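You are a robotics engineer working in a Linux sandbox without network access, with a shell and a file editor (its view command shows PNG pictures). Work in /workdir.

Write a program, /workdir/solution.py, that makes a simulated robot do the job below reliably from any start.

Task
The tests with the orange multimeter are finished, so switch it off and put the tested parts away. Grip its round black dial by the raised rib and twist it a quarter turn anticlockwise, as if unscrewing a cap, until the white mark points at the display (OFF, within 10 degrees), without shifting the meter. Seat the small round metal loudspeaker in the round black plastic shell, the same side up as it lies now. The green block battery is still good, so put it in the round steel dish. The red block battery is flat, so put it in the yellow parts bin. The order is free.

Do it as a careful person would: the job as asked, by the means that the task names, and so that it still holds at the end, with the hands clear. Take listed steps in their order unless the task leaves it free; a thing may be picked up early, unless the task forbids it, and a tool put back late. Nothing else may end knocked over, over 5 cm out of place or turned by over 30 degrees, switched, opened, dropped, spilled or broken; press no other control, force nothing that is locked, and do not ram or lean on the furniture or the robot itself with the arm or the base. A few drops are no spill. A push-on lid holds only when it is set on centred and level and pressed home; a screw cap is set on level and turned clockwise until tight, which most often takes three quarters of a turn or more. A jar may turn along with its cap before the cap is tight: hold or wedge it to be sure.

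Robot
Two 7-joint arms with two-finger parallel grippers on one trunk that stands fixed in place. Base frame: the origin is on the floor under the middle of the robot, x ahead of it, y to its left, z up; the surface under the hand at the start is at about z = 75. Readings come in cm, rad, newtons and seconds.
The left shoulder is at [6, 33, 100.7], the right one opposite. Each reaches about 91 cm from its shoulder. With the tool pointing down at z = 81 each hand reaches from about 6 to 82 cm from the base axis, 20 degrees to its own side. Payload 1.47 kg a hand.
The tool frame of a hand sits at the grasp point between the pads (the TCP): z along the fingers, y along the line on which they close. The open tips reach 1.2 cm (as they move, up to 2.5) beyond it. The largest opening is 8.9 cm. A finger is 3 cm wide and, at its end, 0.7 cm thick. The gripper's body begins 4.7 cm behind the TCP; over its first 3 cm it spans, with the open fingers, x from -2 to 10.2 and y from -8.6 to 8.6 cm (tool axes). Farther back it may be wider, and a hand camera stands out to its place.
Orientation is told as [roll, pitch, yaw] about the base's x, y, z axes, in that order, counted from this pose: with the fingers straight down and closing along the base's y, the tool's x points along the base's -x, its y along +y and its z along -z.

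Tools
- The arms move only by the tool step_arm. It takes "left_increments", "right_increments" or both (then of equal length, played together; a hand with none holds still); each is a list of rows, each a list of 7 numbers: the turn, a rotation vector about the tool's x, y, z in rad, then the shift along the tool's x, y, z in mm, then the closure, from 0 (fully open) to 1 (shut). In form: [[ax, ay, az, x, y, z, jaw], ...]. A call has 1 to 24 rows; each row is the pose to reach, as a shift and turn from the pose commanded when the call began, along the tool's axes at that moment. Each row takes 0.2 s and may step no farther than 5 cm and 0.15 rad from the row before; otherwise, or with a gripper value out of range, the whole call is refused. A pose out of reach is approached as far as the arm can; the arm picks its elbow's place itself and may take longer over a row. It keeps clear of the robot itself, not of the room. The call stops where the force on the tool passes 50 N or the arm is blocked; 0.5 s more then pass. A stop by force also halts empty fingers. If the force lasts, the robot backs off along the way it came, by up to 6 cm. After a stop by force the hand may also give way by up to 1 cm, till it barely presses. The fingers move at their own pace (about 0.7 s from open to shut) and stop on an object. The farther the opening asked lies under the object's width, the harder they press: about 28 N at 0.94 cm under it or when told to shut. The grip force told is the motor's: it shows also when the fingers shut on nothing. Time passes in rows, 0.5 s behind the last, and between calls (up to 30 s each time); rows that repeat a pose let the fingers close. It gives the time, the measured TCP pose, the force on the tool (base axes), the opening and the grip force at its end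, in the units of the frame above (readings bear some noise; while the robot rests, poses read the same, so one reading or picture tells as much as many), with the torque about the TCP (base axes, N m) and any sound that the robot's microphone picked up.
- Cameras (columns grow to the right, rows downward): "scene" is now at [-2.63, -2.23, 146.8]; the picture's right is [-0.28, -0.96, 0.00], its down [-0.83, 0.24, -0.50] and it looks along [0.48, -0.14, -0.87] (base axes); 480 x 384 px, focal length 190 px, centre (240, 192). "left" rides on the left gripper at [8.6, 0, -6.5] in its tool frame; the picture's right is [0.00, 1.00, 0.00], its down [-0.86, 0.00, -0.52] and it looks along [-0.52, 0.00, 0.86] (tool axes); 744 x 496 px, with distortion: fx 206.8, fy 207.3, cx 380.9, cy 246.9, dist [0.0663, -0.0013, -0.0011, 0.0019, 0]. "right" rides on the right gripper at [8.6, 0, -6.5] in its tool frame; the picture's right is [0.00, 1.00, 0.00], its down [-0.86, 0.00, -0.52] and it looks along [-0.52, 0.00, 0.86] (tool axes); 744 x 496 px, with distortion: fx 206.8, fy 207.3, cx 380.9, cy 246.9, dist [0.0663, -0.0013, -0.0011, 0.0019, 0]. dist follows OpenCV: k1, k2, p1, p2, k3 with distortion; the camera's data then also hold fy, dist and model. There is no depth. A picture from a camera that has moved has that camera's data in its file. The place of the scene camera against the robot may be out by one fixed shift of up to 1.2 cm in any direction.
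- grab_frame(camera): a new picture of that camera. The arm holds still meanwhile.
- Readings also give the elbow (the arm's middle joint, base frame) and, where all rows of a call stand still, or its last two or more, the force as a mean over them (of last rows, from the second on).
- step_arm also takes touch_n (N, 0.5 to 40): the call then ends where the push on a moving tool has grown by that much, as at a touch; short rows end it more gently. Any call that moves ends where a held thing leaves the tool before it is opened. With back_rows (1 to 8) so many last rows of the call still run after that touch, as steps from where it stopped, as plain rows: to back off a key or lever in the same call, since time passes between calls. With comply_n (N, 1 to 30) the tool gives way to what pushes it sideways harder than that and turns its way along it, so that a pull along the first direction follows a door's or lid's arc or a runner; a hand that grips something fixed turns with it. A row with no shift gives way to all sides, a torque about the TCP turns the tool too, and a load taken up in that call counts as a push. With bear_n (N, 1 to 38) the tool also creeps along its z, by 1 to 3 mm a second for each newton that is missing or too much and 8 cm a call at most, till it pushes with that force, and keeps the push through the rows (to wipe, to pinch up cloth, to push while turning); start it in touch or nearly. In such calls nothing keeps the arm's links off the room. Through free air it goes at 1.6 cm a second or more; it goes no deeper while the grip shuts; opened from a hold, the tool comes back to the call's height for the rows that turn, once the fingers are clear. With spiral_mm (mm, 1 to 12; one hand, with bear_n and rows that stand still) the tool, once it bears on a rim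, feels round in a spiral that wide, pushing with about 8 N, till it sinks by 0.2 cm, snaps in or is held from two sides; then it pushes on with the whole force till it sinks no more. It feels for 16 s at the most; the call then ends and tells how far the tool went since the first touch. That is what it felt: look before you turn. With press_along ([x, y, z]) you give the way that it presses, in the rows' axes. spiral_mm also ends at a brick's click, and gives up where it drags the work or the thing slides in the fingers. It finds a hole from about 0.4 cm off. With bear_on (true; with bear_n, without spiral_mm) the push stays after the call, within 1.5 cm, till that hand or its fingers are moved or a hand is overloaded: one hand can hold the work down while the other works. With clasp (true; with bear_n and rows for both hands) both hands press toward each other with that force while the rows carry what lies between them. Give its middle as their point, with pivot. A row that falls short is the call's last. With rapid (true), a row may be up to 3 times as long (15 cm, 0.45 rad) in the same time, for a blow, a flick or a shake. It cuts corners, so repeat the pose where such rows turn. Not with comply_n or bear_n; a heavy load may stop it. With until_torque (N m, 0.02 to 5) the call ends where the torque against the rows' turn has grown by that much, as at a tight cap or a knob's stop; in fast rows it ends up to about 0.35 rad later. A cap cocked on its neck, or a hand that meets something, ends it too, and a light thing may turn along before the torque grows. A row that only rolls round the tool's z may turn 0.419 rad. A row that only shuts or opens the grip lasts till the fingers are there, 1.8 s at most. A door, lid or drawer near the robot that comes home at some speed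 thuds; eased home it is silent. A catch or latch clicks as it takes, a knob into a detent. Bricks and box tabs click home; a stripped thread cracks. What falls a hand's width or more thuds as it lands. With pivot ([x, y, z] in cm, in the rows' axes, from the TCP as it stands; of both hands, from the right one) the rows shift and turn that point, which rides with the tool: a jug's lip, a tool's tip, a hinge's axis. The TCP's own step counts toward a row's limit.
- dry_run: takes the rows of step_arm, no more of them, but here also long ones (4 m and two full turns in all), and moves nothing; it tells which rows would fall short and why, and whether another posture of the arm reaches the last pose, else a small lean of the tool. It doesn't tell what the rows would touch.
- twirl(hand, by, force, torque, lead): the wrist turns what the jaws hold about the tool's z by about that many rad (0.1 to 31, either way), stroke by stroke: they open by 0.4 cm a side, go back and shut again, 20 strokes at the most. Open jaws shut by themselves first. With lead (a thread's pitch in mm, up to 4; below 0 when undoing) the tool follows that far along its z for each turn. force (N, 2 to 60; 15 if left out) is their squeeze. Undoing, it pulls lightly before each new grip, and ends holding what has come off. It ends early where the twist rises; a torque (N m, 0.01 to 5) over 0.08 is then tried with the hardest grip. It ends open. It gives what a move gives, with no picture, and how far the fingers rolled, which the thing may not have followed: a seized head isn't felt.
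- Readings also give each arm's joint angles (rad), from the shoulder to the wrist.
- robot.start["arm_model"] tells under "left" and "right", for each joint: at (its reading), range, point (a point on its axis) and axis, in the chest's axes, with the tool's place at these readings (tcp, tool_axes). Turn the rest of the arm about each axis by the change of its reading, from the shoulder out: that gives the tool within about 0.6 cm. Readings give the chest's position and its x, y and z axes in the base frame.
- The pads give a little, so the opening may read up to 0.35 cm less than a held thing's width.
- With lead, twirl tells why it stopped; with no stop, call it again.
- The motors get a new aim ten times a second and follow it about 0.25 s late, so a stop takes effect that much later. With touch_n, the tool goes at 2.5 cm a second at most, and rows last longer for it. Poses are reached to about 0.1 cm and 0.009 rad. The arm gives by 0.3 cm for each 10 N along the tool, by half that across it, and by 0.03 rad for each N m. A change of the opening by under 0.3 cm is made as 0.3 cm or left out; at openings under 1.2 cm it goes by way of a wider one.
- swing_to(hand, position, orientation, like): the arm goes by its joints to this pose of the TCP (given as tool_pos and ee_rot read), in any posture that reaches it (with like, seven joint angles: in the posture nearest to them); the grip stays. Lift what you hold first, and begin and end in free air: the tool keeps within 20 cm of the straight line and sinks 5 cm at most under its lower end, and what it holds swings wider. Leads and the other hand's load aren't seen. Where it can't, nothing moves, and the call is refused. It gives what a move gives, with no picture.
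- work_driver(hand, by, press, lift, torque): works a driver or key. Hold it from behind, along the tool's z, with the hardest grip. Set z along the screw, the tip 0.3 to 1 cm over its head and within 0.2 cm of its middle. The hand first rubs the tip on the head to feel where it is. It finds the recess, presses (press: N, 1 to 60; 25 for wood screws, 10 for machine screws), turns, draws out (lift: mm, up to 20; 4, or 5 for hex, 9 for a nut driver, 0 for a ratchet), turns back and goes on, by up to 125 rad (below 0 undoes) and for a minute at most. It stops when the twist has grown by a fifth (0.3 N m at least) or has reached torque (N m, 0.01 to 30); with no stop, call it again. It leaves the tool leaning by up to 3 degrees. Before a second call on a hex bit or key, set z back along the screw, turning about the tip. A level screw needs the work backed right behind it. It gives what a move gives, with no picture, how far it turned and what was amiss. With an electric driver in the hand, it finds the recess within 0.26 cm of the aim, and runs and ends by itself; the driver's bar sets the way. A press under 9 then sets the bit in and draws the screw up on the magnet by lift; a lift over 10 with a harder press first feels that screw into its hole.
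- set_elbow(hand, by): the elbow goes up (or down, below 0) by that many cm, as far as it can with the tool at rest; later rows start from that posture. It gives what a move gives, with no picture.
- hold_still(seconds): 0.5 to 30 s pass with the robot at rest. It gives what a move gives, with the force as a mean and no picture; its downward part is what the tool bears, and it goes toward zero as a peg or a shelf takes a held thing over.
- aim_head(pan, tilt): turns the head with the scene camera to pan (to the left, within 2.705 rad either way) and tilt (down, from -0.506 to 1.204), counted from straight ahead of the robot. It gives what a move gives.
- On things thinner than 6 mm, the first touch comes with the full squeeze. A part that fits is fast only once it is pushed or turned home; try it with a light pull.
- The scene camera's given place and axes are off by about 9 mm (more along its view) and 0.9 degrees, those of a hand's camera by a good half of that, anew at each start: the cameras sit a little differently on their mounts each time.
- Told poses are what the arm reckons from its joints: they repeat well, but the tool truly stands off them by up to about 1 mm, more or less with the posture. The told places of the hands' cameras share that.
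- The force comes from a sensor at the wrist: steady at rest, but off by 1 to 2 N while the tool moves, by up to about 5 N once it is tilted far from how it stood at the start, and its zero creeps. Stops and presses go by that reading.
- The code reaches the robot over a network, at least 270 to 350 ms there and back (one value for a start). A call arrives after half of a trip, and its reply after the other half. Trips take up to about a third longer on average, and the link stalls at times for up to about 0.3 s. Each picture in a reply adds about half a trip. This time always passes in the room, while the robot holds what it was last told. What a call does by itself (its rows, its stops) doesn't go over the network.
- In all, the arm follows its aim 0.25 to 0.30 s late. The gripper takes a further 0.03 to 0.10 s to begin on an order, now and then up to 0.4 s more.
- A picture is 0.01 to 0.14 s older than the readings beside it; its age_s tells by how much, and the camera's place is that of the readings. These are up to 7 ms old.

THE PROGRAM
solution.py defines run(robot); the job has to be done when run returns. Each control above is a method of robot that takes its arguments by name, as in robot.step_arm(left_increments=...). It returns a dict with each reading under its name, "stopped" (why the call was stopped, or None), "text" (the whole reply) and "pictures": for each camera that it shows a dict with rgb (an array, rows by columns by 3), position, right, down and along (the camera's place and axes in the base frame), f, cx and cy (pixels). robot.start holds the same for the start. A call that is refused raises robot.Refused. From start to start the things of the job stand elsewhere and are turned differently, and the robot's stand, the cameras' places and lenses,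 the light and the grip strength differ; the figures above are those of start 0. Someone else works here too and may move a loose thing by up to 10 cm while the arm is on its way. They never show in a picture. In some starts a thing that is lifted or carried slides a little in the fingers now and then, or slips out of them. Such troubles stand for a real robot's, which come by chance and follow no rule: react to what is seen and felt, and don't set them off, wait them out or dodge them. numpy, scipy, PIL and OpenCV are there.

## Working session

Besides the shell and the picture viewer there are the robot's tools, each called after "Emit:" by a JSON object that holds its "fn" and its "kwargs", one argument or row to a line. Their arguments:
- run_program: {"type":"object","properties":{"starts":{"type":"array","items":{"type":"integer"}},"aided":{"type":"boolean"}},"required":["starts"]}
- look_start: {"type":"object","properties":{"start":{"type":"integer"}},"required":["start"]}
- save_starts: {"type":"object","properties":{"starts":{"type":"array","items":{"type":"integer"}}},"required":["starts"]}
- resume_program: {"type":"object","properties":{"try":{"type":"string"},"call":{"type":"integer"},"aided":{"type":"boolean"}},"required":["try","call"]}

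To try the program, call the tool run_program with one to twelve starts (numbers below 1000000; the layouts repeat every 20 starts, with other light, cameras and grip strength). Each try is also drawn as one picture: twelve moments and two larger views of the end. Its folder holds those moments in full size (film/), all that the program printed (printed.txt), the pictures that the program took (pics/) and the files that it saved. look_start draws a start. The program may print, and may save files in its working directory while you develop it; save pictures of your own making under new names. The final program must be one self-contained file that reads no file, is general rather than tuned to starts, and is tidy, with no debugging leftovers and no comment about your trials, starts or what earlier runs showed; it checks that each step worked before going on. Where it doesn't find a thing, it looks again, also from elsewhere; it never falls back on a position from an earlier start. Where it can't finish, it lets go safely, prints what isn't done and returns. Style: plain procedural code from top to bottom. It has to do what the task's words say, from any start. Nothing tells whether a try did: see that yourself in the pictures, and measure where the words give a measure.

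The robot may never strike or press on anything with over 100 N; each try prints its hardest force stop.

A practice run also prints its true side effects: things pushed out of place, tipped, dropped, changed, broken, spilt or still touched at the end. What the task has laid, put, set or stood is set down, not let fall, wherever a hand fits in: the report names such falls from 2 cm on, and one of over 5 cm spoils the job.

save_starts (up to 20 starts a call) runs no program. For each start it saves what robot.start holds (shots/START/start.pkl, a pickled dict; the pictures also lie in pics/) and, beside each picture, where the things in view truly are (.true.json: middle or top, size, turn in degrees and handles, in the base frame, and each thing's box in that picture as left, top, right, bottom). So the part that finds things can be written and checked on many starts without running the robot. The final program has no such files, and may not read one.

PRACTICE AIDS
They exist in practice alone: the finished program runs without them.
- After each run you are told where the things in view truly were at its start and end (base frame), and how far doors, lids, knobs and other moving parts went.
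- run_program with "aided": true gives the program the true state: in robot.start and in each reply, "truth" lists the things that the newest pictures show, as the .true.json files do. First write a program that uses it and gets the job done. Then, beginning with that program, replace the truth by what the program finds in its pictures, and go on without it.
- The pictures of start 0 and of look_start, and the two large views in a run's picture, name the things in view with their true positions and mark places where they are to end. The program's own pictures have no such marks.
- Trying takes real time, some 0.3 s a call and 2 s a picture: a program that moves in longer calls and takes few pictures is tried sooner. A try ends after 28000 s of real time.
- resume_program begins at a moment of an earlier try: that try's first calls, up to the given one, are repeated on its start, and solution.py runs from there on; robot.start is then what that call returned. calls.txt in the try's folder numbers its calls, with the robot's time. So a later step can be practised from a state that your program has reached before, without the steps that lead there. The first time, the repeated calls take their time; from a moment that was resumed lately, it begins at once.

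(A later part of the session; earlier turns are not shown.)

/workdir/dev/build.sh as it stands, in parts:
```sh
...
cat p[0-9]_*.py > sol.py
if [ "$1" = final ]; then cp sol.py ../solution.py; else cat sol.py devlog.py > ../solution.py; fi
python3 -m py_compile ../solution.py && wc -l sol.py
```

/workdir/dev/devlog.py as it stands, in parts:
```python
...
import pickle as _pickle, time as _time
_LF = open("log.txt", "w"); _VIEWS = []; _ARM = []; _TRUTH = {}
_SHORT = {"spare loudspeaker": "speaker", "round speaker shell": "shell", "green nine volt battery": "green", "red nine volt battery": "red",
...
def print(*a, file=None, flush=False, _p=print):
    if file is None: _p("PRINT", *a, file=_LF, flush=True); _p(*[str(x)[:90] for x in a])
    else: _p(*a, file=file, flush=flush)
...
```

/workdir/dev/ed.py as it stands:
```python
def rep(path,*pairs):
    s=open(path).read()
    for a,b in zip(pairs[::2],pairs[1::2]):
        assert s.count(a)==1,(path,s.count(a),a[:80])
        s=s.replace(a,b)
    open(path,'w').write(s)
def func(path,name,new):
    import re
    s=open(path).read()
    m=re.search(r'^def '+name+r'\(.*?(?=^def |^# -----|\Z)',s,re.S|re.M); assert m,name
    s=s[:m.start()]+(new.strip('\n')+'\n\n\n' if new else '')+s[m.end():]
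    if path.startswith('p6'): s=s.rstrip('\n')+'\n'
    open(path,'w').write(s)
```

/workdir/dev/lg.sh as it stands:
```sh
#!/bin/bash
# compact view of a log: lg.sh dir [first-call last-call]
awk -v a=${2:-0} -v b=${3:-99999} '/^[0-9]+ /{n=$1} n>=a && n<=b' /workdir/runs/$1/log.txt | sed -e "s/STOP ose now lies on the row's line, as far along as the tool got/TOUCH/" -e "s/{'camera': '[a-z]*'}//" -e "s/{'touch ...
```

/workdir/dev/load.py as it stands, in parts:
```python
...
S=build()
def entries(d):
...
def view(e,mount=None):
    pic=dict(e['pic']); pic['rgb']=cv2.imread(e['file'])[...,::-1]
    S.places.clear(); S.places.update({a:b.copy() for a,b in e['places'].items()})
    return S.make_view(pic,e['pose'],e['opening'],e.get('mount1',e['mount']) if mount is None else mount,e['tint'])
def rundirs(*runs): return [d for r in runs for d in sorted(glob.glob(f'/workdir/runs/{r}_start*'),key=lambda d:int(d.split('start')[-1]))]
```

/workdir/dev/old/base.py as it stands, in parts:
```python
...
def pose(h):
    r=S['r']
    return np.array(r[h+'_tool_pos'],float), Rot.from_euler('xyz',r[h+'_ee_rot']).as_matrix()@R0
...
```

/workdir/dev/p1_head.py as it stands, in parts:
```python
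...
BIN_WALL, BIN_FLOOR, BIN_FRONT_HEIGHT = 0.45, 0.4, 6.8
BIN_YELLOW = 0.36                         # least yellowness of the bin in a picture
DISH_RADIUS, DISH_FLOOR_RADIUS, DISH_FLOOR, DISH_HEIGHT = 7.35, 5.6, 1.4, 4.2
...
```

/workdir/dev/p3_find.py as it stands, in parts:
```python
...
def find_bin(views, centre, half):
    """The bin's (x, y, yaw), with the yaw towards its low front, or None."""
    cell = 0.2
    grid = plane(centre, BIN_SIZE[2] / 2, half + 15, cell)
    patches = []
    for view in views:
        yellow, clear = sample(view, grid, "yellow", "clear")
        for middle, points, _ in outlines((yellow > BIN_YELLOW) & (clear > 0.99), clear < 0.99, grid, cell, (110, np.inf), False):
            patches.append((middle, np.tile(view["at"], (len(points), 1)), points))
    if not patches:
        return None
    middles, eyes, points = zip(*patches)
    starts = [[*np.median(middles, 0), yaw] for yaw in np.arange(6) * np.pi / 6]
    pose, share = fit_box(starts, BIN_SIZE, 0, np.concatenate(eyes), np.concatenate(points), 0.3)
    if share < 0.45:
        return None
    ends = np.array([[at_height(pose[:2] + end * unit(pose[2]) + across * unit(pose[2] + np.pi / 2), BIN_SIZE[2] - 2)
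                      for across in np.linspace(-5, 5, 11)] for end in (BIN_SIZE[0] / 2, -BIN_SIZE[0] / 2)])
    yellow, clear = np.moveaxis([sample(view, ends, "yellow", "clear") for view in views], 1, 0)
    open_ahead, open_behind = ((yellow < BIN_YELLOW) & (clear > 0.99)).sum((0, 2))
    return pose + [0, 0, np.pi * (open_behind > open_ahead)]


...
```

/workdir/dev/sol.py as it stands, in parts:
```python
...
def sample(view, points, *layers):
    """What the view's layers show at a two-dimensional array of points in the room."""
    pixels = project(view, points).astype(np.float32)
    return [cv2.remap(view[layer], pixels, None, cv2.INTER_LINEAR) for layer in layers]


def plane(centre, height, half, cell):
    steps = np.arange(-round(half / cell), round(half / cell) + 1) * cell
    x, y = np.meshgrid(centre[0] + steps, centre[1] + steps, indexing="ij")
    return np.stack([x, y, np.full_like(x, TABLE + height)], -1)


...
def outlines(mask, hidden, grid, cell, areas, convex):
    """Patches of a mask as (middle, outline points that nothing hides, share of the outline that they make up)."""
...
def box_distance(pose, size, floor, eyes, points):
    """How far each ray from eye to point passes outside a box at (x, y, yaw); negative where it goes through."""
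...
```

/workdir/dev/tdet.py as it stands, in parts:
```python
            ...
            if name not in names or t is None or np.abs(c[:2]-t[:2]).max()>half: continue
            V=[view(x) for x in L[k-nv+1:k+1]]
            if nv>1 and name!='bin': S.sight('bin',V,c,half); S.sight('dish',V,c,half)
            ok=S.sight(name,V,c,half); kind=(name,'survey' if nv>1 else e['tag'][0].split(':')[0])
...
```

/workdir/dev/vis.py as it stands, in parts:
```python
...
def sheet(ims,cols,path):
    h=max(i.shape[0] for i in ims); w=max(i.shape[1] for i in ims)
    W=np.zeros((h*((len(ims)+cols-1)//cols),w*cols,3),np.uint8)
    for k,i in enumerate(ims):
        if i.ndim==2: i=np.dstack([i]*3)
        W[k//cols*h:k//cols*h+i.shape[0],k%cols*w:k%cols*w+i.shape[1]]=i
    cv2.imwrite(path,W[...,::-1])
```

Emit:
{"fn": "run_program", "kwargs": {
  "starts": [0,8,12,2,4],
  "aided": true
}}

```text
start 0: the program ran to its end; ended at 1591 s after 734 calls; force stops 0; side effects: none; picture: runs/009_start0/film.png
truly, at the start (base frame, cm): multimeter dial middle [34.5, 30.0, 78.4], turned to 90.0 degrees (shut 0.0, open 90.0); spare loudspeaker middle [59.4, -18.2, 75.9], turned -13.0 degrees; round speaker shell middle [51.0, -4.0, 75.8], turned -90.0 degrees; green nine volt battery middle [31.7, -38.8, 75.8], turned 57.0 degrees; screw dish top [34.0, -12.7, 76.4], turned 10.0 degrees; red nine volt battery middle [42.6, -27.1, 75.8], turned 30.0 degrees; scrap box top [48.0, -39.0, 75.4], turned -90.0 degrees; parts bin middle [48.0, -39.0, 81.2], turned -90.0 degrees; red probe middle [43.5, 4.5, 75.7], turned 8.0 degrees; black probe middle [45.0, 8.0, 75.7], turned 8.0 degrees; small motor middle [47.7, 14.6, 76.0], turned -122.0 degrees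; cut mains lead middle [45.0, 15.2, 75.4]; charging plug middle [59.2, 9.0, 75.3], turned 10.0 degrees; red test lead middle [31.2, 9.4, 75.7]; black test lead middle [32.3, 14.3, 75.9]; glue gun cord middle [51.8, 21.2, 75.7]
truly, at the end (base frame, cm): multimeter dial middle [34.5, 30.0, 78.4], turned to 0.1 degrees (shut 0.0, open 90.0); spare loudspeaker middle [51.1, -4.1, 76.8], turned 16.0 degrees; round speaker shell middle [51.0, -4.1, 75.8], turned -90.0 degrees; green nine volt battery middle [34.0, -12.6, 77.2], turned 102.0 degrees; screw dish top [34.0, -12.7, 76.4], turned 10.0 degrees; red nine volt battery middle [45.3, -39.1, 76.2], turned 0.0 degrees; scrap box top [48.0, -39.0, 75.4], turned -90.0 degrees; parts bin middle [48.0, -39.0, 81.3], turned -90.0 degrees; meter hold button middle [39.5, 29.9, 78.3], slid to -0.0 (shut 0.0, open 0.2); black lead plug middle [29.9, 24.9, 79.0], turned -53.0 degrees; multimeter middle [35.4, 30.7, 77.0], turned -53.0 degrees; red lead plug middle [31.0, 23.5, 79.0], turned -53.0 degrees; power jack middle [38.1, 22.7, 75.4], turned -110.0 degrees; charging port board middle [42.7, 24.5, 75.2], turned -108.0 degrees; roll of clear tape middle [35.0, 19.2, 75.9], turned -90.0 degrees; blue screwdriver middle [46.3, 42.9, 75.9], turned 174.0 degrees
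truly, parts that move: multimeter dial turns from 0 (shut) to 90 (open) degrees: 90 at the start, -1.1 to 90 on the way, 0.1 at the end; meter hold button slides from 0 (shut) to 2 (open) mm: -0 at the start, -0 to -0 on the way, -0 at the end; speaker key slides from 0 (shut) to 2 (open) mm: -0 at the start, -0 to -0 on the way, -0 at the end; small spray bottle trigger turns from 0 (shut) to 20 (open) degrees: -0 at the start, -0 to -0 on the way, -0 at the end; glue gun trigger slides from 0 (shut) to 11 (open) mm: -0 at the start, -0 to -0 on the way, -0 at the end; socket board switch turns from -12 (shut) to 12 (open) degrees: -12 at the start, -12 to -12 on the way, -12 at the end
Not seen in this look over the bench: the yellow bin
Not seen in this look over the bench: the yellow bin
Not seen in this look over the bench: the yellow bin
Trouble: the yellow bin was not found
Not seen in this look over the bench: the yellow bin
Not seen in this look over the bench: the yellow bin
Trouble: the yellow bin was not found
Not seen in this look over the bench: the yellow bin
Not seen in this look over the bench: the yellow bin
Trouble: the yellow bin was not found
Not seen in this look over the bench: the yellow bin
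Not seen in this look over the bench: the yellow bin
Trouble: the yellow bin was not found
Not seen in this look over the bench: the yellow bin
Not seen in this look over the bench: the yellow bin
Trouble: the yellow bin was not found
Not seen in this look over the bench: the yellow bin
Not seen in this look over the bench: the yellow bin
Trouble: the yellow bin was not found
Not seen in this look over the bench: the yellow bin
Not seen in this look over the bench: the yellow bin
Trouble: the yellow bin was not found
Not seen in this look over the bench: the yellow bin
Not seen in this look over the bench: the yellow bin
Trouble: the yellow bin was not found
Not seen in this look over the bench: the yellow bin
Not seen in this look over the bench: the yellow bin
Trouble: the yellow bin was not found
Not seen in this look over the bench: the yellow bin
Not seen in this look over the bench: the yellow bin
Trouble: the yellow bin was not found
Not seen in this look over the bench: the yellow bin
Not seen in this look over the bench: the yellow bin
Trouble: the yellow bin was not found
Not seen in this look over the bench: the yellow bin
Not seen in this look over the bench: the yellow bin
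Trouble: the yellow bin was not found
Not seen in this look over the bench: the yellow bin
Not seen in this look over the bench: the yellow bin
Trouble: the yellow bin was not found
Not seen in this look over the bench: the yellow bin
Not seen in this look over the bench: the yellow bin
Trouble: the yellow bin was not found
Not seen in this look over the bench: the yellow bin
Not seen in this look over the bench: the yellow bin
Trouble: the yellow bin was not found
Not seen in this look over the bench: the yellow bin
Not seen in this look over the bench: the yellow bin
Trouble: the yellow bin was not found
Not seen in this look over the bench: the yellow bin
The multimeter is off and the parts are put away.

start 8: the program ran to its end; ended at 599 s after 288 calls; force stops 0; side effects: none; picture: runs/009_start8/film.png
truly, at the start (base frame, cm): multimeter dial middle [34.5, 25.0, 78.4], turned to 90.0 degrees (shut 0.0, open 90.0); spare loudspeaker middle [56.7, -32.2, 75.9], turned 89.0 degrees; round speaker shell middle [47.5, -13.5, 75.8], turned -174.0 degrees; green nine volt battery middle [62.6, -38.4, 75.8], turned 92.0 degrees; screw dish top [34.4, -14.8, 76.4], turned 83.0 degrees; red nine volt battery middle [51.3, -20.9, 75.8], turned -149.0 degrees; scrap box top [48.0, -44.0, 75.4], turned -90.0 degrees; parts bin middle [48.0, -44.0, 81.2], turned -90.0 degrees; red probe middle [43.5, -0.5, 75.7], turned 8.0 degrees; black probe middle [45.0, 3.0, 75.7], turned 8.0 degrees; red test lead middle [31.2, 4.4, 75.7]; steel parts dish middle [34.4, -14.8, 77.1], turned 83.0 degrees; black test lead middle [32.3, 9.3, 75.9]; small motor middle [47.7, 9.6, 76.0], turned -122.0 degrees; cut mains lead middle [45.0, 10.2, 75.4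]; small spray bottle trigger middle [77.0, -46.9, 93.0], turned to -0.0 degrees (shut 0.0, open 20.0)
truly, at the end (base frame, cm): multimeter dial middle [34.5, 25.0, 78.4], turned to -0.2 degrees (shut 0.0, open 90.0); spare loudspeaker middle [47.5, -13.5, 76.8], turned 88.0 degrees; round speaker shell middle [47.5, -13.5, 75.8], turned -174.0 degrees; green nine volt battery middle [34.4, -14.6, 77.2], turned -13.0 degrees; screw dish top [34.4, -14.8, 76.4], turned 83.0 degrees; red nine volt battery middle [44.6, -44.4, 76.2], turned -180.0 degrees; scrap box top [47.6, -44.1, 75.4], turned -90.0 degrees; parts bin middle [47.6, -44.1, 81.3], turned -90.0 degrees; meter hold button middle [39.5, 25.0, 78.3], slid to -0.0 (shut 0.0, open 0.2); multimeter middle [35.4, 25.7, 77.0], turned -53.0 degrees; black lead plug middle [30.0, 19.9, 79.0], turned -53.0 degrees; red lead plug middle [31.1, 18.4, 79.0], turned -53.0 degrees; blue screwdriver middle [46.3, 37.9, 75.9], turned 174.0 degrees; charging port board middle [42.7, 19.5, 75.2], turned -108.0 degrees; power jack middle [38.1, 17.7, 75.4], turned -110.0 degrees; ribbon cable middle [50.0, 47.3, 76.9], its own corners [[47.1, 49.7, 76.2], [47.0, 45.1, 76.2], [51.6, 45.0, 78.8], [51.6, 49.6, 78.8]], 47% lying open
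truly, parts that move: multimeter dial turns from 0 (shut) to 90 (open) degrees: 90 at the start, -0.5 to 90 on the way, -0.2 at the end; small spray bottle trigger turns from 0 (shut) to 20 (open) degrees: -0 at the start, -0 to -0 on the way, -0 at the end; meter hold button slides from 0 (shut) to 2 (open) mm: -0 at the start, -0 to -0 on the way, -0 at the end; glue gun trigger slides from 0 (shut) to 11 (open) mm: -0 at the start, -0 to -0 on the way, -0 at the end; speaker key slides from 0 (shut) to 2 (open) mm: -0 at the start, -0 to -0 on the way, -0 at the end; hash key slides from 0 (shut) to 2 (open) mm: -0 at the start, -0 to -0 on the way, -0 at the end; redial key slides from 0 (shut) to 2 (open) mm: -0 at the start, -0 to -0 on the way, -0 at the end; zero key slides from 0 (shut) to 2 (open) mm: -0 at the start, -0 to -0 on the way, -0 at the end
Not seen in this look over the bench: the yellow bin
Not seen in this look over the bench: the yellow bin
Not seen in this look over the bench: the yellow bin
Trouble: the yellow bin was not found
Not seen in this look over the bench: the yellow bin
Not seen in this look over the bench: the yellow bin
Trouble: the yellow bin was not found
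Not seen in this look over the bench: the yellow bin
Not seen in this look over the bench: the yellow bin
Trouble: the yellow bin was not found
Trouble: the hand met something on its way down
The last look did not show the green battery
The multimeter is off and the parts are put away.

start 12: the program ran to its end; ended at 4858 s after 2085 calls; force stops 0; side effects: none; picture: runs/009_start12/film.png
truly, at the start (base frame, cm): multimeter dial middle [34.5, 30.0, 78.4], turned to 90.0 degrees (shut 0.0, open 90.0); spare loudspeaker middle [56.4, -24.7, 75.9], turned -106.0 degrees; round speaker shell middle [51.0, -4.0, 75.8], turned -90.0 degrees; green nine volt battery middle [30.9, -35.4, 75.8], turned 126.0 degrees; screw dish top [38.0, -12.0, 76.4], turned -90.0 degrees; red nine volt battery middle [43.3, -27.3, 75.8], turned 45.0 degrees; scrap box top [48.0, -39.0, 75.4], turned -90.0 degrees; parts bin middle [48.0, -39.0, 81.2], turned -90.0 degrees; red probe middle [43.5, 4.5, 75.7], turned 8.0 degrees; black probe middle [45.0, 8.0, 75.7], turned 8.0 degrees; steel parts dish middle [38.0, -12.0, 77.1], turned -90.0 degrees; small motor middle [47.7, 14.6, 76.0], turned -122.0 degrees; charging cable middle [62.4, -7.0, 75.2]; charging plug middle [59.2, 9.0, 75.3], turned 10.0 degrees; cut mains lead middle [45.0, 15.2, 75.4]; phone charger middle [67.0, -0.4, 77.1], turned -70.0 degrees
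truly, at the end (base frame, cm): multimeter dial middle [34.6, 30.1, 78.4], turned to 0.2 degrees (shut 0.0, open 90.0); spare loudspeaker middle [56.4, -24.7, 75.9], turned -106.0 degrees; round speaker shell middle [51.0, -4.0, 75.8], turned -90.0 degrees; green nine volt battery middle [30.9, -35.4, 75.8], turned 126.0 degrees; screw dish top [38.0, -12.0, 76.4], turned -90.0 degrees; red nine volt battery middle [43.3, -27.3, 75.8], turned 45.0 degrees; scrap box top [48.0, -39.0, 75.4], turned -90.0 degrees; meter hold button middle [39.7, 29.9, 78.3], slid to -0.0 (shut 0.0, open 0.2); black lead plug middle [30.1, 25.0, 79.0], turned -53.0 degrees; red lead plug middle [31.1, 23.5, 79.0], turned -53.0 degrees; multimeter middle [35.6, 30.8, 77.0], turned -53.0 degrees; steel parts dish middle [38.0, -12.0, 77.1], turned -90.0 degrees; power jack middle [38.1, 22.7, 75.4], turned -110.0 degrees; charging port board middle [42.7, 24.5, 75.2], turned -108.0 degrees; roll of clear tape middle [34.9, 19.2, 75.9], turned -90.0 degrees; blue screwdriver middle [46.3, 42.9, 75.9], turned 174.0 degrees
truly, parts that move: multimeter dial turns from 0 (shut) to 90 (open) degrees: 90 at the start, -1.3 to 90 on the way, 0.2 at the end; meter hold button slides from 0 (shut) to 2 (open) mm: -0 at the start, -0 to -0 on the way, -0 at the end; speaker key slides from 0 (shut) to 2 (open) mm: -0 at the start, -0 to -0 on the way, -0 at the end; small spray bottle trigger turns from 0 (shut) to 20 (open) degrees: -0 at the start, -0 to -0 on the way, -0 at the end; hash key slides from 0 (shut) to 2 (open) mm: -0 at the start, -0 to -0 on the way, -0 at the end
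rouble: the yellow bin was not found
Not seen in this look over the bench: the yellow bin
Not seen in this look over the bench: the yellow bin
Trouble: the yellow bin was not found
Not seen in this look over the bench: the yellow bin
Not seen in this look over the bench: the yellow bin
Trouble: the yellow bin was not found
Not seen in this look over the bench: the yellow bin
Not seen in this look over the bench: the yellow bin
Trouble: the yellow bin was not found
Not seen in this look over the bench: the yellow bin
Not seen in this look over the bench: the yellow bin
Trouble: the yellow bin was not found
Not seen in this look over the bench: the yellow bin
Not seen in this look over the bench: the yellow bin
Trouble: the yellow bin was not found
Not seen in this look over the bench: the yellow bin
Not seen in this look over the bench: the yellow bin
Trouble: the yellow bin was not found
Not seen in this look over the bench: the yellow bin
Not seen in this look over the bench: the yellow bin
Trouble: the yellow bin was not found
Not seen in this look over the bench: the yellow bin
Not seen in this look over the bench: the yellow bin
Trouble: the yellow bin was not found
Not seen in this look over the bench: the yellow bin
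Not seen in this look over the bench: the yellow bin
Trouble: the yellow bin was not found
Not seen in this look over the bench: the yellow bin
Not seen in this look over the bench: the yellow bin
Trouble: the yellow bin was not found
Not seen in this look over the bench: the yellow bin
Not seen in this look over the bench: the yellow bin
Trouble: the yellow bin was not found
Not seen in this look over the bench: the yellow bin
Not seen in this look over the bench: the yellow bin
Trouble: the yellow bin was not found
Not seen in this look over the bench: the yellow bin
Not seen in this look over the bench: the yellow bin
Trouble: the yellow bin was not found
Not seen in this look over the bench: the yellow bin
Not seen in this look over the bench: the yellow bin
Trouble: the yellow bin was not found
Not seen in this look over the bench: the yellow bin
Not seen in this look over the bench: the yellow bin
Trouble: the yellow bin was not found
Not seen in this look over the bench: the yellow bin
Not seen in this look over the bench: the yellow bin
Trouble: the yellow bin was not found
Not done: the loudspeaker is not in the black shell.
Not done: the green battery is not in the steel dish.
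Not done: the red battery is not in the yellow bin.

start 2: the program ran to its end; ended at 5036 s after 2081 calls; force stops 0; side effects: none; picture: runs/009_start2/film.png
truly, at the start (base frame, cm): multimeter dial middle [29.5, 20.0, 78.4], turned to 90.0 degrees (shut 0.0, open 90.0); spare loudspeaker middle [55.0, -32.2, 75.9], turned -102.0 degrees; round speaker shell middle [46.0, -14.0, 75.8], turned -90.0 degrees; green nine volt battery middle [36.5, -37.3, 75.8], turned -144.0 degrees; screw dish top [33.4, -23.7, 76.4], turned -95.0 degrees; red nine volt battery middle [46.8, -25.8, 75.8], turned -93.0 degrees; scrap box top [43.0, -49.0, 75.4], turned -90.0 degrees; black probe middle [40.0, -2.0, 75.7], turned 8.0 degrees; red probe middle [38.5, -5.5, 75.7], turned 8.0 degrees; small motor middle [42.7, 4.6, 76.0], turned -122.0 degrees; charging plug middle [54.2, -1.0, 75.3], turned 10.0 degrees; cut mains lead middle [40.0, 5.2, 75.4]; phone charger middle [62.0, -10.4, 77.1], turned -70.0 degrees; glue gun cord middle [46.8, 11.2, 75.7]; charging cable middle [57.4, -17.0, 75.2]; red test lead middle [26.2, -0.6, 75.7]
truly, at the end (base frame, cm): multimeter dial middle [29.6, 20.0, 78.4], turned to 0.1 degrees (shut 0.0, open 90.0); spare loudspeaker middle [55.0, -32.2, 75.9], turned -102.0 degrees; round speaker shell middle [46.0, -14.0, 75.8], turned -90.0 degrees; green nine volt battery middle [36.5, -37.3, 75.8], turned -144.0 degrees; screw dish top [33.4, -23.7, 76.4], turned -95.0 degrees; red nine volt battery middle [46.8, -25.8, 75.8], turned -93.0 degrees; speaker key middle [46.0, 38.5, 80.4], slid to -0.0 (shut 0.0, open 0.2); hash key middle [45.9, 41.0, 80.5], slid to -0.0 (shut 0.0, open 0.2);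 zero key middle [46.0, 43.2, 80.5], slid to -0.0 (shut 0.0, open 0.2); nine key middle [47.7, 40.9, 80.0], slid to -0.0 (shut 0.0, open 0.2); star key middle [46.0, 45.4, 80.5], slid to -0.0 (shut 0.0, open 0.2); eight key middle [47.7, 43.2, 80.0], slid to -0.0 (shut 0.0, open 0.2); six key middle [49.5, 40.9, 79.5], slid to -0.0 (shut 0.0, open 0.2); meter hold button middle [34.6, 19.9, 78.3], slid to -0.0 (shut 0.0, open 0.2); five key middle [49.5, 43.2, 79.5], slid to -0.0 (shut 0.0, open 0.2); ribbon cable middle [45.0, 42.3, 76.9], its own corners [[42.0, 44.7, 76.2], [42.0, 40.1, 76.2], [46.5, 40.0, 78.8], [46.6, 44.6, 78.8]], 47% lying open
truly, parts that move: multimeter dial turns from 0 (shut) to 90 (open) degrees: 90 at the start, -0.6 to 90 on the way, 0.1 at the end; meter hold button slides from 0 (shut) to 2 (open) mm: -0 at the start, -0 to -0 on the way, -0 at the end; glue gun trigger slides from 0 (shut) to 11 (open) mm: -0 at the start, -0 to -0 on the way, -0 at the end; pause key slides from 0 (shut) to 2 (open) mm: -0 at the start, -0 to -0 on the way, -0 at the end; flash key slides from 0 (shut) to 2 (open) mm: -0 at the start, -0 to -0 on the way, -0 at the end; store key slides from 0 (shut) to 2 (open) mm: -0 at the start, -0 to -0 on the way, -0 at the end; memory three key slides from 0 (shut) to 2 (open) mm: -0 at the start, -0 to -0 on the way, -0 at the end; speaker key slides from 0 (shut) to 2 (open) mm: -0 at the start, -0 to -0 on the way, -0 at the end
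rouble: the yellow bin was not found
Not seen in this look over the bench: the yellow bin
Not seen in this look over the bench: the yellow bin
Trouble: the yellow bin was not found
Not seen in this look over the bench: the yellow bin
Not seen in this look over the bench: the yellow bin
Trouble: the yellow bin was not found
Not seen in this look over the bench: the yellow bin
Not seen in this look over the bench: the yellow bin
Trouble: the yellow bin was not found
Not seen in this look over the bench: the yellow bin
Not seen in this look over the bench: the yellow bin
Trouble: the yellow bin was not found
Not seen in this look over the bench: the yellow bin
Not seen in this look over the bench: the yellow bin
Trouble: the yellow bin was not found
Not seen in this look over the bench: the yellow bin
Not seen in this look over the bench: the yellow bin
Trouble: the yellow bin was not found
Not seen in this look over the bench: the yellow bin
Not seen in this look over the bench: the yellow bin
Trouble: the yellow bin was not found
Not seen in this look over the bench: the yellow bin
Not seen in this look over the bench: the yellow bin
Trouble: the yellow bin was not found
Not seen in this look over the bench: the yellow bin
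Not seen in this look over the bench: the yellow bin
Trouble: the yellow bin was not found
Not seen in this look over the bench: the yellow bin
Not seen in this look over the bench: the yellow bin
Trouble: the yellow bin was not found
Not seen in this look over the bench: the yellow bin
Not seen in this look over the bench: the yellow bin
Trouble: the yellow bin was not found
Not seen in this look over the bench: the yellow bin
Not seen in this look over the bench: the yellow bin
Trouble: the yellow bin was not found
Not seen in this look over the bench: the yellow bin
Not seen in this look over the bench: the yellow bin
Trouble: the yellow bin was not found
Not seen in this look over the bench: the yellow bin
Not seen in this look over the bench: the yellow bin
Trouble: the yellow bin was not found
Not seen in this look over the bench: the yellow bin
Not seen in this look over the bench: the yellow bin
Trouble: the yellow bin was not found
Not seen in this look over the bench: the yellow bin
Not seen in this look over the bench: the yellow bin
Trouble: the yellow bin was not found
Not done: the loudspeaker is not in the black shell.
Not done: the green battery is not in the steel dish.
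Not done: the red battery is not in the yellow bin.

start 4: the program ran to its end; ended at 4947 s after 2082 calls; force stops 0; side effects: none; picture: runs/009_start4/film.png
truly, at the start (base frame, cm): multimeter dial middle [34.5, 30.0, 78.4], turned to 90.0 degrees (shut 0.0, open 90.0); spare loudspeaker middle [51.6, -17.9, 75.9], turned -165.0 degrees; round speaker shell middle [51.0, -4.0, 75.8], turned -90.0 degrees; green nine volt battery middle [55.3, -26.2, 75.8], turned 179.0 degrees; screw dish top [38.0, -12.0, 76.4], turned -90.0 degrees; red nine volt battery middle [48.1, -24.3, 75.8], turned -11.0 degrees; scrap box top [48.0, -39.0, 75.4], turned -90.0 degrees; parts bin middle [48.0, -39.0, 81.2], turned -90.0 degrees; red probe middle [43.5, 4.5, 75.7], turned 8.0 degrees; black probe middle [45.0, 8.0, 75.7], turned 8.0 degrees; red test lead middle [31.2, 9.4, 75.7]; black test lead middle [32.3, 14.3, 75.9]; red lead plug middle [31.1, 23.5, 79.0], turned -53.0 degrees; small motor middle [47.7, 14.6, 76.0], turned -122.0 degrees; cut mains lead middle [45.0, 15.2, 75.4]; small spray bottle trigger middle [77.0, -41.9, 93.0], turned to -0.0 degrees (shut 0.0, open 20.0)
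truly, at the end (base frame, cm): multimeter dial middle [34.6, 30.1, 78.4], turned to -0.1 degrees (shut 0.0, open 90.0); spare loudspeaker middle [51.6, -17.9, 75.9], turned -165.0 degrees; round speaker shell middle [51.0, -4.0, 75.8], turned -90.0 degrees; green nine volt battery middle [55.3, -26.2, 75.8], turned 179.0 degrees; screw dish top [38.0, -12.0, 76.4], turned -90.0 degrees; red nine volt battery middle [48.1, -24.3, 75.8], turned -11.0 degrees; scrap box top [48.0, -39.0, 75.4], turned -90.0 degrees; meter hold button middle [39.6, 30.0, 78.3], slid to -0.0 (shut 0.0, open 0.2); black lead plug middle [30.1, 24.9, 79.0], turned -53.0 degrees; red lead plug middle [31.2, 23.5, 79.0], turned -53.0 degrees; multimeter middle [35.5, 30.8, 77.0], turned -53.0 degrees; steel parts dish middle [38.0, -12.0, 77.1], turned -90.0 degrees; power jack middle [38.1, 22.7, 75.4], turned -110.0 degrees; charging port board middle [42.7, 24.5, 75.2], turned -108.0 degrees; roll of clear tape middle [34.9, 19.2, 75.9], turned -90.0 degrees; blue screwdriver middle [46.3, 42.9, 75.9], turned 174.0 degrees
truly, parts that move: multimeter dial turns from 0 (shut) to 90 (open) degrees: 90 at the start, -0.7 to 90 on the way, -0.1 at the end; small spray bottle trigger turns from 0 (shut) to 20 (open) degrees: -0 at the start, -0 to -0 on the way, -0 at the end; meter hold button slides from 0 (shut) to 2 (open) mm: -0 at the start, -0 to -0 on the way, -0 at the end; speaker key slides from 0 (shut) to 2 (open) mm: -0 at the start, -0 to -0 on the way, -0 at the end
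rouble: the yellow bin was not found
Not seen in this look over the bench: the yellow bin
Not seen in this look over the bench: the yellow bin
Trouble: the yellow bin was not found
Not seen in this look over the bench: the yellow bin
Not seen in this look over the bench: the yellow bin
Trouble: the yellow bin was not found
Not seen in this look over the bench: the yellow bin
Not seen in this look over the bench: the yellow bin
Trouble: the yellow bin was not found
Not seen in this look over the bench: the yellow bin
Not seen in this look over the bench: the yellow bin
Trouble: the yellow bin was not found
Not seen in this look over the bench: the yellow bin
Not seen in this look over the bench: the yellow bin
Trouble: the yellow bin was not found
Not seen in this look over the bench: the yellow bin
Not seen in this look over the bench: the yellow bin
Trouble: the yellow bin was not found
Not seen in this look over the bench: the yellow bin
Not seen in this look over the bench: the yellow bin
Trouble: the yellow bin was not found
Not seen in this look over the bench: the yellow bin
Not seen in this look over the bench: the yellow bin
Trouble: the yellow bin was not found
Not seen in this look over the bench: the yellow bin
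Not seen in this look over the bench: the yellow bin
Trouble: the yellow bin was not found
Not seen in this look over the bench: the yellow bin
Not seen in this look over the bench: the yellow bin
Trouble: the yellow bin was not found
Not seen in this look over the bench: the yellow bin
Not seen in this look over the bench: the yellow bin
Trouble: the yellow bin was not found
Not seen in this look over the bench: the yellow bin
Not seen in this look over the bench: the yellow bin
Trouble: the yellow bin was not found
Not seen in this look over the bench: the yellow bin
Not seen in this look over the bench: the yellow bin
Trouble: the yellow bin was not found
Not seen in this look over the bench: the yellow bin
Not seen in this look over the bench: the yellow bin
Trouble: the yellow bin was not found
Not seen in this look over the bench: the yellow bin
Not seen in this look over the bench: the yellow bin
Trouble: the yellow bin was not found
Not seen in this look over the bench: the yellow bin
Not seen in this look over the bench: the yellow bin
Trouble: the yellow bin was not found
Not done: the loudspeaker is not in the black shell.
Not done: the green battery is not in the steel dish.
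Not done: the red battery is not in the yellow bin.
```

```bash
cd /workdir/dev && cat > tbin.py <<'E'
from load import *; import vis
ims=[]
for d in ['/workdir/runs/009_start12','/workdir/runs/009_start2','/workdir/runs/008_start3']:
    L=[e for e in entries(d) if e['cam']=='right'][:7]
    t=L[-1]['truth']['bin']
    for e in L:
        v=view(e); g=S.plane(t,6.25,24,.2); rgb,y,c=S.sample(v,g,'rgb','yellow','clear')
        ims.append(rgb.clip(0,255).astype(np.uint8))
    for e in L:
        v=view(e); g=S.plane(t,6.25,24,.2); y,c=S.sample(v,g,'yellow','clear')
        im=np.dstack([(y>.15)*120+(y>.25)*135,(y>.25)*100+(y>.36)*155,(c<.99)*120+(y>.5)*130]).astype(np.uint8)
        ims.append(im)
vis.sheet(ims,7,'a.png')
E
python3 tbin.py
```

```text
(no output)
```

View /workdir/dev/a.png

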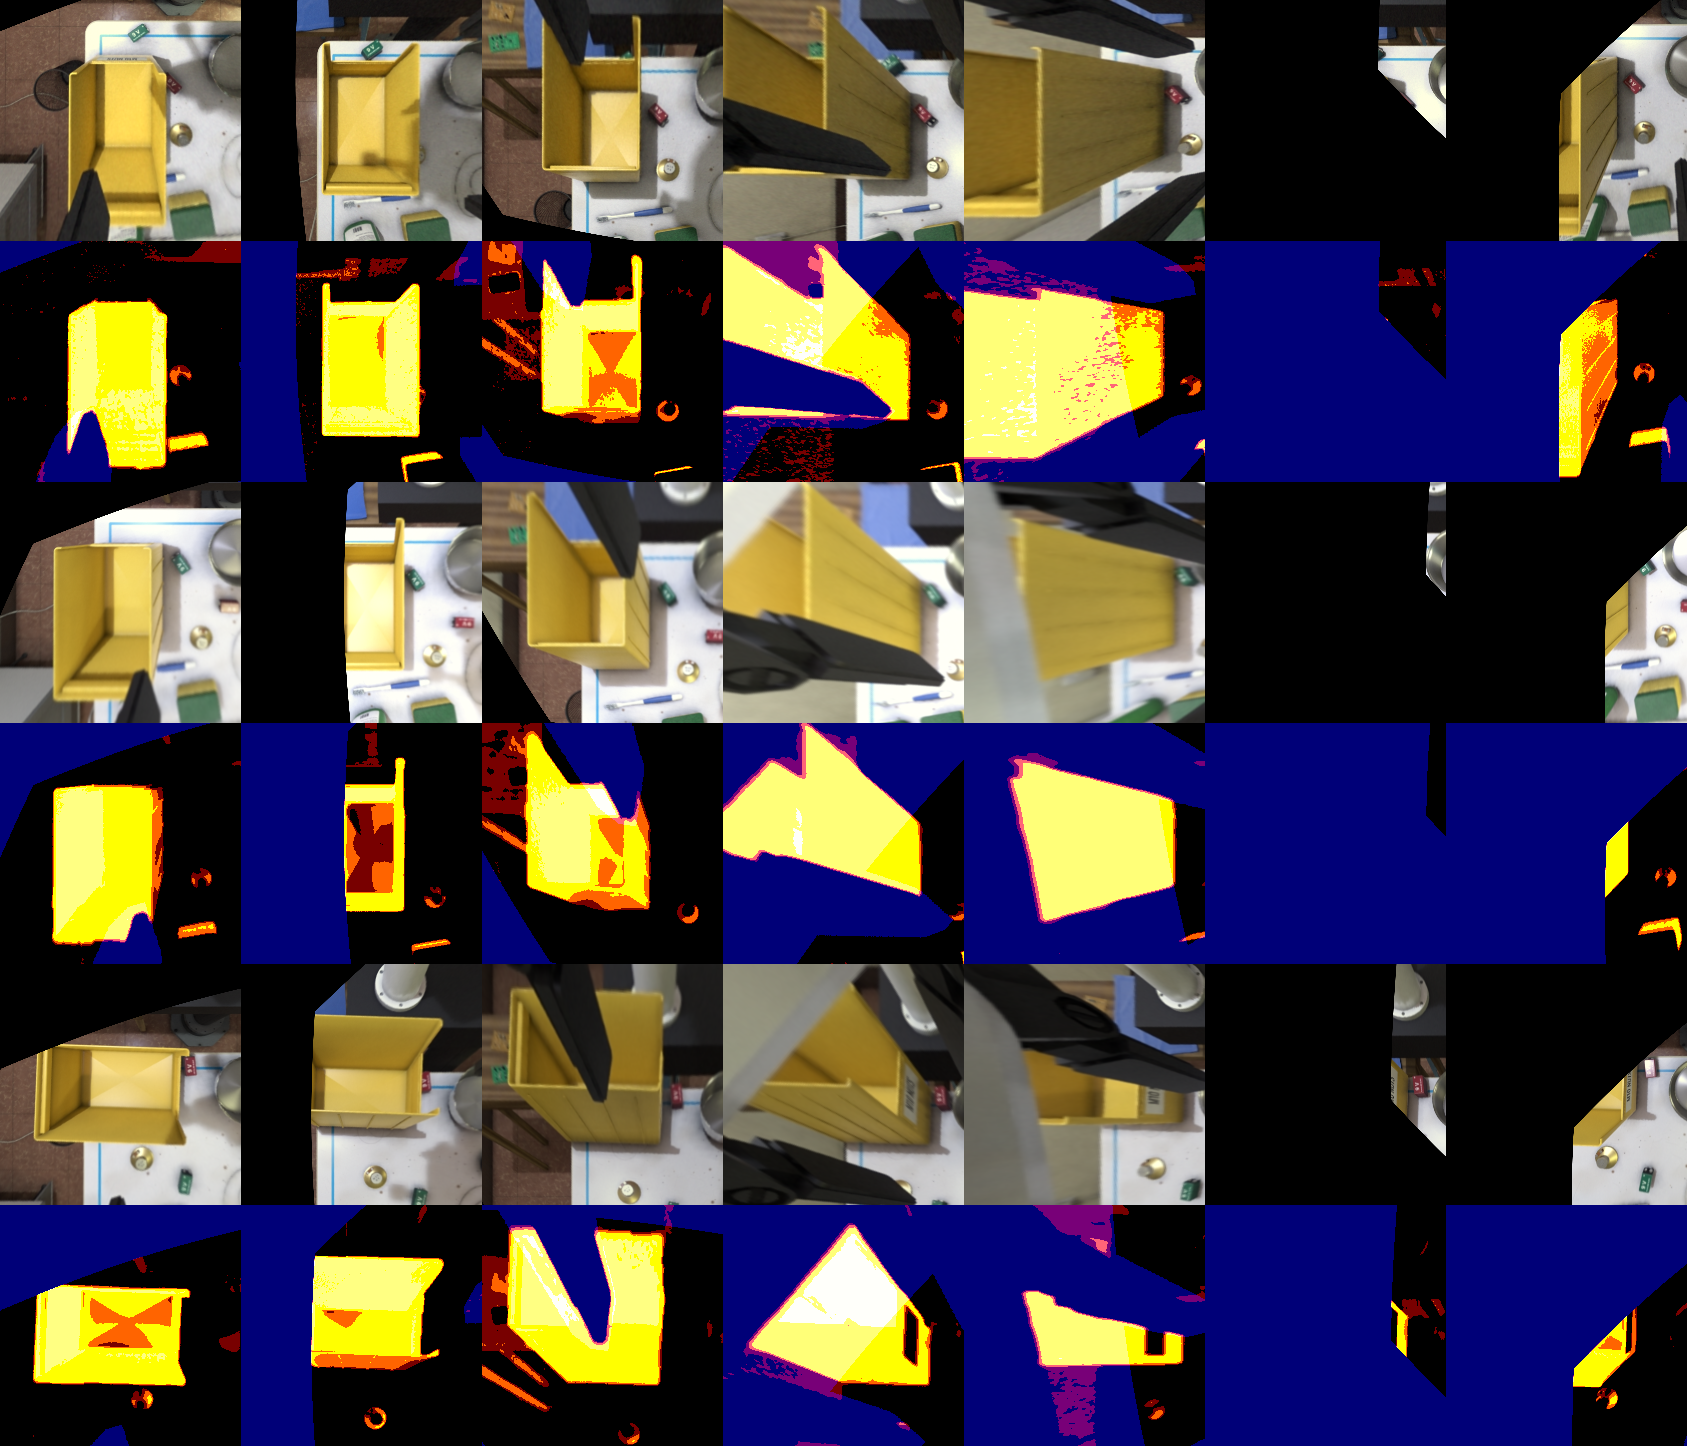

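```bash
cd /workdir/dev && cat > tbin2.py <<'E'
from load import *
for d in rundirs('008','009'):
    L=[e for e in entries(d) if e['cam']=='right']
    t=L[6]['truth']['bin']; pose=np.array([t[0],t[1],np.radians(t[3]-90)])
    tops=[e for e in L if any(s[0]=='bin' and s[1]==1 for s in e['sights'])][:1]
    for lab,E in ('survey',L[:7]),('top',tops):
        if not E: continue
        V=[view(e) for e in E]; out=[]
        for lev in .22,.28,.34:
            r=[]
            for v in V:
                g=S.plane(t,6.25,40,.2); y,c=S.sample(v,g,'yellow','clear')
                for m,p,_ in S.outlines((y>lev)&(c>.99),c<.99,g,.2,(110,1e9),False): r.append(S.box_distance(pose,S.BIN_SIZE,0,v['at'][None],p))
            r=np.concatenate(r); out.append(np.percentile(r,[25,50,75,90]).round(2).tolist())
        print(d[-10:],lab,*out)
E
python3 tbin2.py; W=150 ./lg.sh 009_start8 130 300 | grep -v "grab_frame *$" | grep -v "^[0-9]* t .* E[0-9]* *$" | grep -v "SIGHT .* 7 " | sed 's/ F \[[^]]*\]//' | grep -A40 "AT_HOME speaker True" | head -60
```

```text
008_start0 survey [-0.43, -0.19, 0.01, 2.52] [-0.64, -0.33, -0.13, 0.0] [-1.26, -0.56, -0.19, -0.08]
008_start0 top [-0.17, -0.02, -0.02, 0.01] [-0.17, -0.02, -0.02, -0.02] [-0.29, -0.17, -0.15, -0.02]
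008_start3 survey [-0.35, -0.17, -0.03, 2.73] [-0.54, -0.31, -0.13, -0.04] [-0.79, -0.45, -0.19, -0.11]
008_start3 top [-0.26, -0.05, 0.03, 0.08] [-0.32, -0.09, -0.01, 0.04] [-0.36, -0.15, -0.05, 0.01]
009_start0 survey [-0.42, -0.2, -0.01, 2.59] [-0.65, -0.35, -0.11, -0.01] [-1.14, -0.56, -0.19, -0.09]
009_start0 top [-0.1, -0.1, 0.04, 0.45] [-0.24, -0.1, -0.1, 0.03] [-0.39, -0.23, -0.11, -0.1]
009_start2 survey [-0.89, -0.23, -0.04, 0.24] [-1.51, -0.35, -0.23, 0.01] [-2.53, -0.81, -0.23, -0.1]
009_start4 survey [-0.7, -0.4, -0.07, 0.06] [-0.88, -0.52, -0.14, 0.05] [-1.83, -0.88, -0.25, -0.14]
009_start8 survey [-0.81, -0.53, -0.18, 0.27] [-1.14, -0.74, -0.26, 0.06] [-2.04, -0.9, -0.41, 0.03]
009_start8 top [-0.36, -0.14, 0.2, 0.33] [-0.36, -0.27, 0.06, 0.2] [-0.36, -0.27, -0.07, 0.06]
09_start12 survey [-0.36, -0.24, 3.91, 7.08] [-0.78, -0.44, -0.2, 0.05] [-1.21, -0.6, -0.24, -0.05]
   AT_HOME speaker True
   SIGHT green 1 [62.58,-38.75,1.58] err [-0.02,-0.35] -1.4
   SIGHT dish 1 None
   AT_HOME green False
   GRIP green [62.96,-36.99,78.59,0.21,0.54,1.58] 2.6
213 t 475.1 r 19 T4 [62.99,-36.95,88.47] [0.213,0.539,1.581] op 3.96 E114 TOUCH bin=[48.0,-44.0,81.3,-90.0,0]
PRINT Trouble: the hand met something on its way down
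   SIGHT green 1 [62.61,-38.72,1.6] err [0.01,-0.32] -0.1
   SIGHT dish 1 None
   AT_HOME green False
   GRIP green [62.61,-38.72,77.49,0.0,0.0,6.32] 4.8
   SIGHT green 1 None
PRINT The last look did not show the green battery
224 t 499.6 r 8 T4 [62.56,-38.7,79.58] [-0.002,0.002,0.033] op 6.16 E100  bin=[47.8,-44.0,81.3,-90.0,0]
226 t 503.6 r 11 T2.5 [62.59,-38.7,77.49] [-0.002,0.004,0.033] op 6.16 E99  bin=[47.7,-44.0,81.3,-90.0,0]
227 t 505.5 r 1  [62.59,-38.73,77.53] [0.007,0.0,0.033] op 4.8 E99  green=[62.6,-38.7,75.9,92.0,0] bin=[47.6,-44.1,81.3,-90.0,0]
228 t 506.8 r 2  [62.51,-38.72,80.48] [0.006,0.002,0.031] op 4.8 E101  green=[62.5,-38.7,78.8,92.0,0]
   PLAN_RELEASE [34.408,-15.185,78.947,0.0,0.0,4.482]
231 t 510.2 r 9  [62.53,-38.64,92.59] [0.006,0.002,0.031] op 4.8 E106  green=[62.5,-38.6,90.9,92.0,0]
232 t 514.1 r 15  [33.06,-20.77,92.3] [0.0,-0.002,-1.798] op 4.8 E111  green=[33.0,-20.8,90.4,-13.0,0]
233 t 515.1 r 1  [33.06,-20.68,92.49] [0.002,-0.005,-1.796] op 4.8 E111  green=[33.1,-20.7,90.6,-13.0,0]
234 t 517.4 r 7 T4 [33.15,-20.6,89.01] [0.002,0.002,-1.805] op 4.8 E110  green=[33.1,-20.6,87.1,-13.0,0]
235 grab_frame  green=[33.1,-20.6,87.2,-13.0,0]
   SIGHT dish 1 [34.4,-14.6,0.0] err [0.0,0.2] 
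   PLAN_RELEASE [34.408,-14.585,78.947,0.0,0.0,4.478]
237 t 519.9 r 4  [34.5,-14.63,82.48] [0.002,0.002,-1.805] op 4.8 E111  green=[34.5,-14.6,80.6,-13.0,0]
238 t 521.0 r 1  [34.32,-14.54,82.58] [0.002,0.002,-1.805] op 4.8 E111  green=[34.3,-14.5,80.7,-13.0,0]
239 t 522.0 r 1  [34.41,-14.58,82.43] [0.002,0.002,-1.805] op 4.8 E111  green=[34.4,-14.6,80.6,-13.0,0]
240 t 523.2 r 2 T4 [34.47,-14.6,81.5] [-0.007,-0.007,-1.805] op 4.8 E111  green=[34.4,-14.6,79.6,-13.0,1]
241 t 527.7 r 22 T2.5 [34.37,-14.56,79.13] [0.002,0.002,-1.805] op 4.8 E111 TOUCH green=[34.4,-14.6,77.3,-13.0,0]
242 t 528.9 r 1  [34.37,-14.56,79.13] [0.002,0.002,-1.805] op 5.52 E111  green=[34.4,-14.6,77.2,-13.0,0]
   SIGHT green 1 [34.28,-14.68,-0.22] err [-0.12,-0.08] 0.6
   SIGHT dish 1 [34.28,-14.68,0.0] err [-0.12,0.12] 
   AT_HOME green True
   SIGHT red 1 [51.42,-20.93,0.54] err [0.12,-0.03] 0.1
   AT_HOME red False
   GRIP red [51.42,-20.93,77.85,0.0,0.0,3.68] 2.6
   SIGHT red 1 [51.45,-21.02,0.56] err [0.15,-0.12] 1.3
257 t 553.5 r 1  [51.41,-20.92,77.86] [0.002,0.0,-2.599] op 2.6 E109  red=[51.3,-21.0,75.9,-149.0,0]
258 t 554.8 r 2  [51.4,-20.97,80.87] [0.002,0.0,-2.599] op 2.6 E110  red=[51.3,-21.0,78.9,-149.0,0]
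260 t 556.8 r 4  [51.4,-21.01,85.52] [0.002,0.0,-2.599] op 2.6 E112  red=[51.3,-21.1,83.5,-149.0,0]
--
   AT_HOME speaker True
   SIGHT green 1 [34.26,-14.72,-0.24] err [-0.14,-0.12] -0.5
   SIGHT dish 1 [34.26,-15.12,0.0] err [-0.14,-0.32] 
   AT_HOME green True
   SIGHT red 1 [44.7,-44.49,-0.01] err [0.1,-0.09] -0.7
   SIGHT bin 1 [47.29,-44.56,3.15] err [-0.31,-0.46] 0.7
   AT_HOME red True
PRINT The multimeter is off and the parts are put away.
END {'dial': [34.5,25.0,78.4,-0.2,0],'speaker': [47.5,-13.5,76.8,88.0,0],'shell': [47.5,-13.5,75.8,-174.0,0],'green': [34.4,-14.6,77.2,-13.0,0],'dish'
```

```bash
cd /workdir/dev && python3 - <<'E'
from ed import *
rep('p1_head.py','BIN_YELLOW = 0.36 ','BIN_YELLOW = 0.27 ')
rep('p3_find.py','''np.concatenate(points), 0.3)
    if share < 0.45:''','''np.concatenate(points), 0.3 if len(views) == 1 else 0.8)
    if share < 0.4:''')
rep('tdet.py','''            V=[view(x) for x in L[k-nv+1:k+1]]
''','''            if nv>1:
                cnt[d,name]+=1
                if cnt[d,name]>3: continue
            V=[view(x) for x in L[k-nv+1:k+1]]
''','ims=[]\n','ims=[]; cnt=collections.Counter()\n')
rep('load.py','''    for e in L:
        if not e['mount'].any():
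            later=[x['mount'] for x in L if x['cam']==e['cam'] and x['mount'].any()]
''','''    for e in L[:40]:
        if not e['mount'].any():
            later=[x['mount'] for x in L if x['cam']==e['cam'] and x['mount'].any()]
''')
rep('devlog.py','''_p(*[str(x)[:90] for x in a])''','''_PRINTED.append(1); len(_PRINTED) < 7 and _p(*[str(x)[:70] for x in a])''','_ARM = [];','_ARM = []; _PRINTED = [];')
E
cat > tbin3.py <<'E'
from load import *; import vis
ims=[]
for d in '/workdir/runs/009_start8','/workdir/runs/009_start0','/workdir/runs/008_start3':
    L=entries(d)
    for e in [e for e in L if any(s[0]=='bin' and s[1]==1 for s in e['sights'])][-3:-1]:
        v=view(e); t=e['truth']['bin']; pose=np.array([t[0],t[1],np.radians(t[3]-90)])
        g=S.plane([0,0],12.5,14,.05); R=S.Rotation.from_euler('z',pose[2]).as_matrix(); g=g@R.T+[*t[:2],0]
        im=S.sample(v,g,'rgb')[0].clip(0,255).astype(np.uint8); cv2.rectangle(im,(280-150,280-235),(280+150,280+235),(255,0,0),1)
        ims.append(im[:,90:470]); print(d[-10:],e['n'],e['pose'].round(1),(S.find_bin([v],pose,13)-pose).round(2))
vis.sheet(ims,6,'a.png')
E
python3 tbin3.py; grep -h "CALIBRATE\|TRIM\|SIGHT shell 1 \[" ../runs/009_start8/log.txt | head -12; python3 tdet.py bin 008 009
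```

```text
009_start8 262 [ 47.6 -49.7 101.   -0.   -0.    4.7] [-0.19 -0.22  6.29]
009_start8 276 [ 47.4 -38.8 101.    0.   -0.    1.6] [-0.21 -0.19  6.29]
009_start0 710 [ 47.9 -44.7 100.9   0.    0.    4.7] [-0.04 -0.07  6.29]
009_start0 722 [ 47.9 -33.5 101.    0.    0.    1.6] [-0.05 -0.02  6.28]
008_start3 189 [ 28.9 -42.6 100.9  -0.   -0.    3.1] [0.04 0.11 0.01]
008_start3 208 [ 28.8 -42.6 101.   -0.    0.    3.1] [0.03 0.1  0.01]
   CALIBRATE [-0.094, 0.12, 0.363, -0.002, -0.001, -0.002]
   CALIBRATE [0.289, 0.272, 0.595, 0.005, -0.003, 0.004]
   SIGHT shell 1 [47.52, -13.7, 0.0] err [0.02, -0.2] 
   SIGHT shell 1 [47.49, -13.66, 0.0] err [-0.01, -0.16] 
   TRIM [0.299, 0.289, 0.605, 0.005, -0.003, 0.004]
   SIGHT shell 1 [47.47, -13.7, 0.0] err [-0.03, -0.2] 
   SIGHT shell 1 [47.51, -13.67, 0.0] err [0.01, -0.17] 
   TRIM [0.276, 0.279, 0.599, 0.005, -0.003, 0.004]
   SIGHT shell 1 [47.51, -13.7, 0.0] err [0.01, -0.2] 
   SIGHT shell 1 [47.46, -13.69, 0.0] err [-0.04, -0.19] 
   TRIM [0.29, 0.295, 0.609, 0.005, -0.003, 0.004]
   SIGHT shell 1 [47.46, -13.67, 0.0] err [-0.04, -0.17] 
009_start0 63 ('bin', 'survey') [48.0, -39.0, 81.2, -90.0, 0] [ 0.77 -0.12] 179
('bin', 'at_home') 12 miss 0 err med/90/max [0.09 0.26 0.31] yaw [0.4 0.5]
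('bin', 'locate') 8 miss 0 err med/90/max [0.08 0.3  0.37] yaw [0.4 0.5]
('bin', 'survey') 19 miss 0 err med/90/max [0.37 0.54 0.78] yaw [  0.6 179.4]
```

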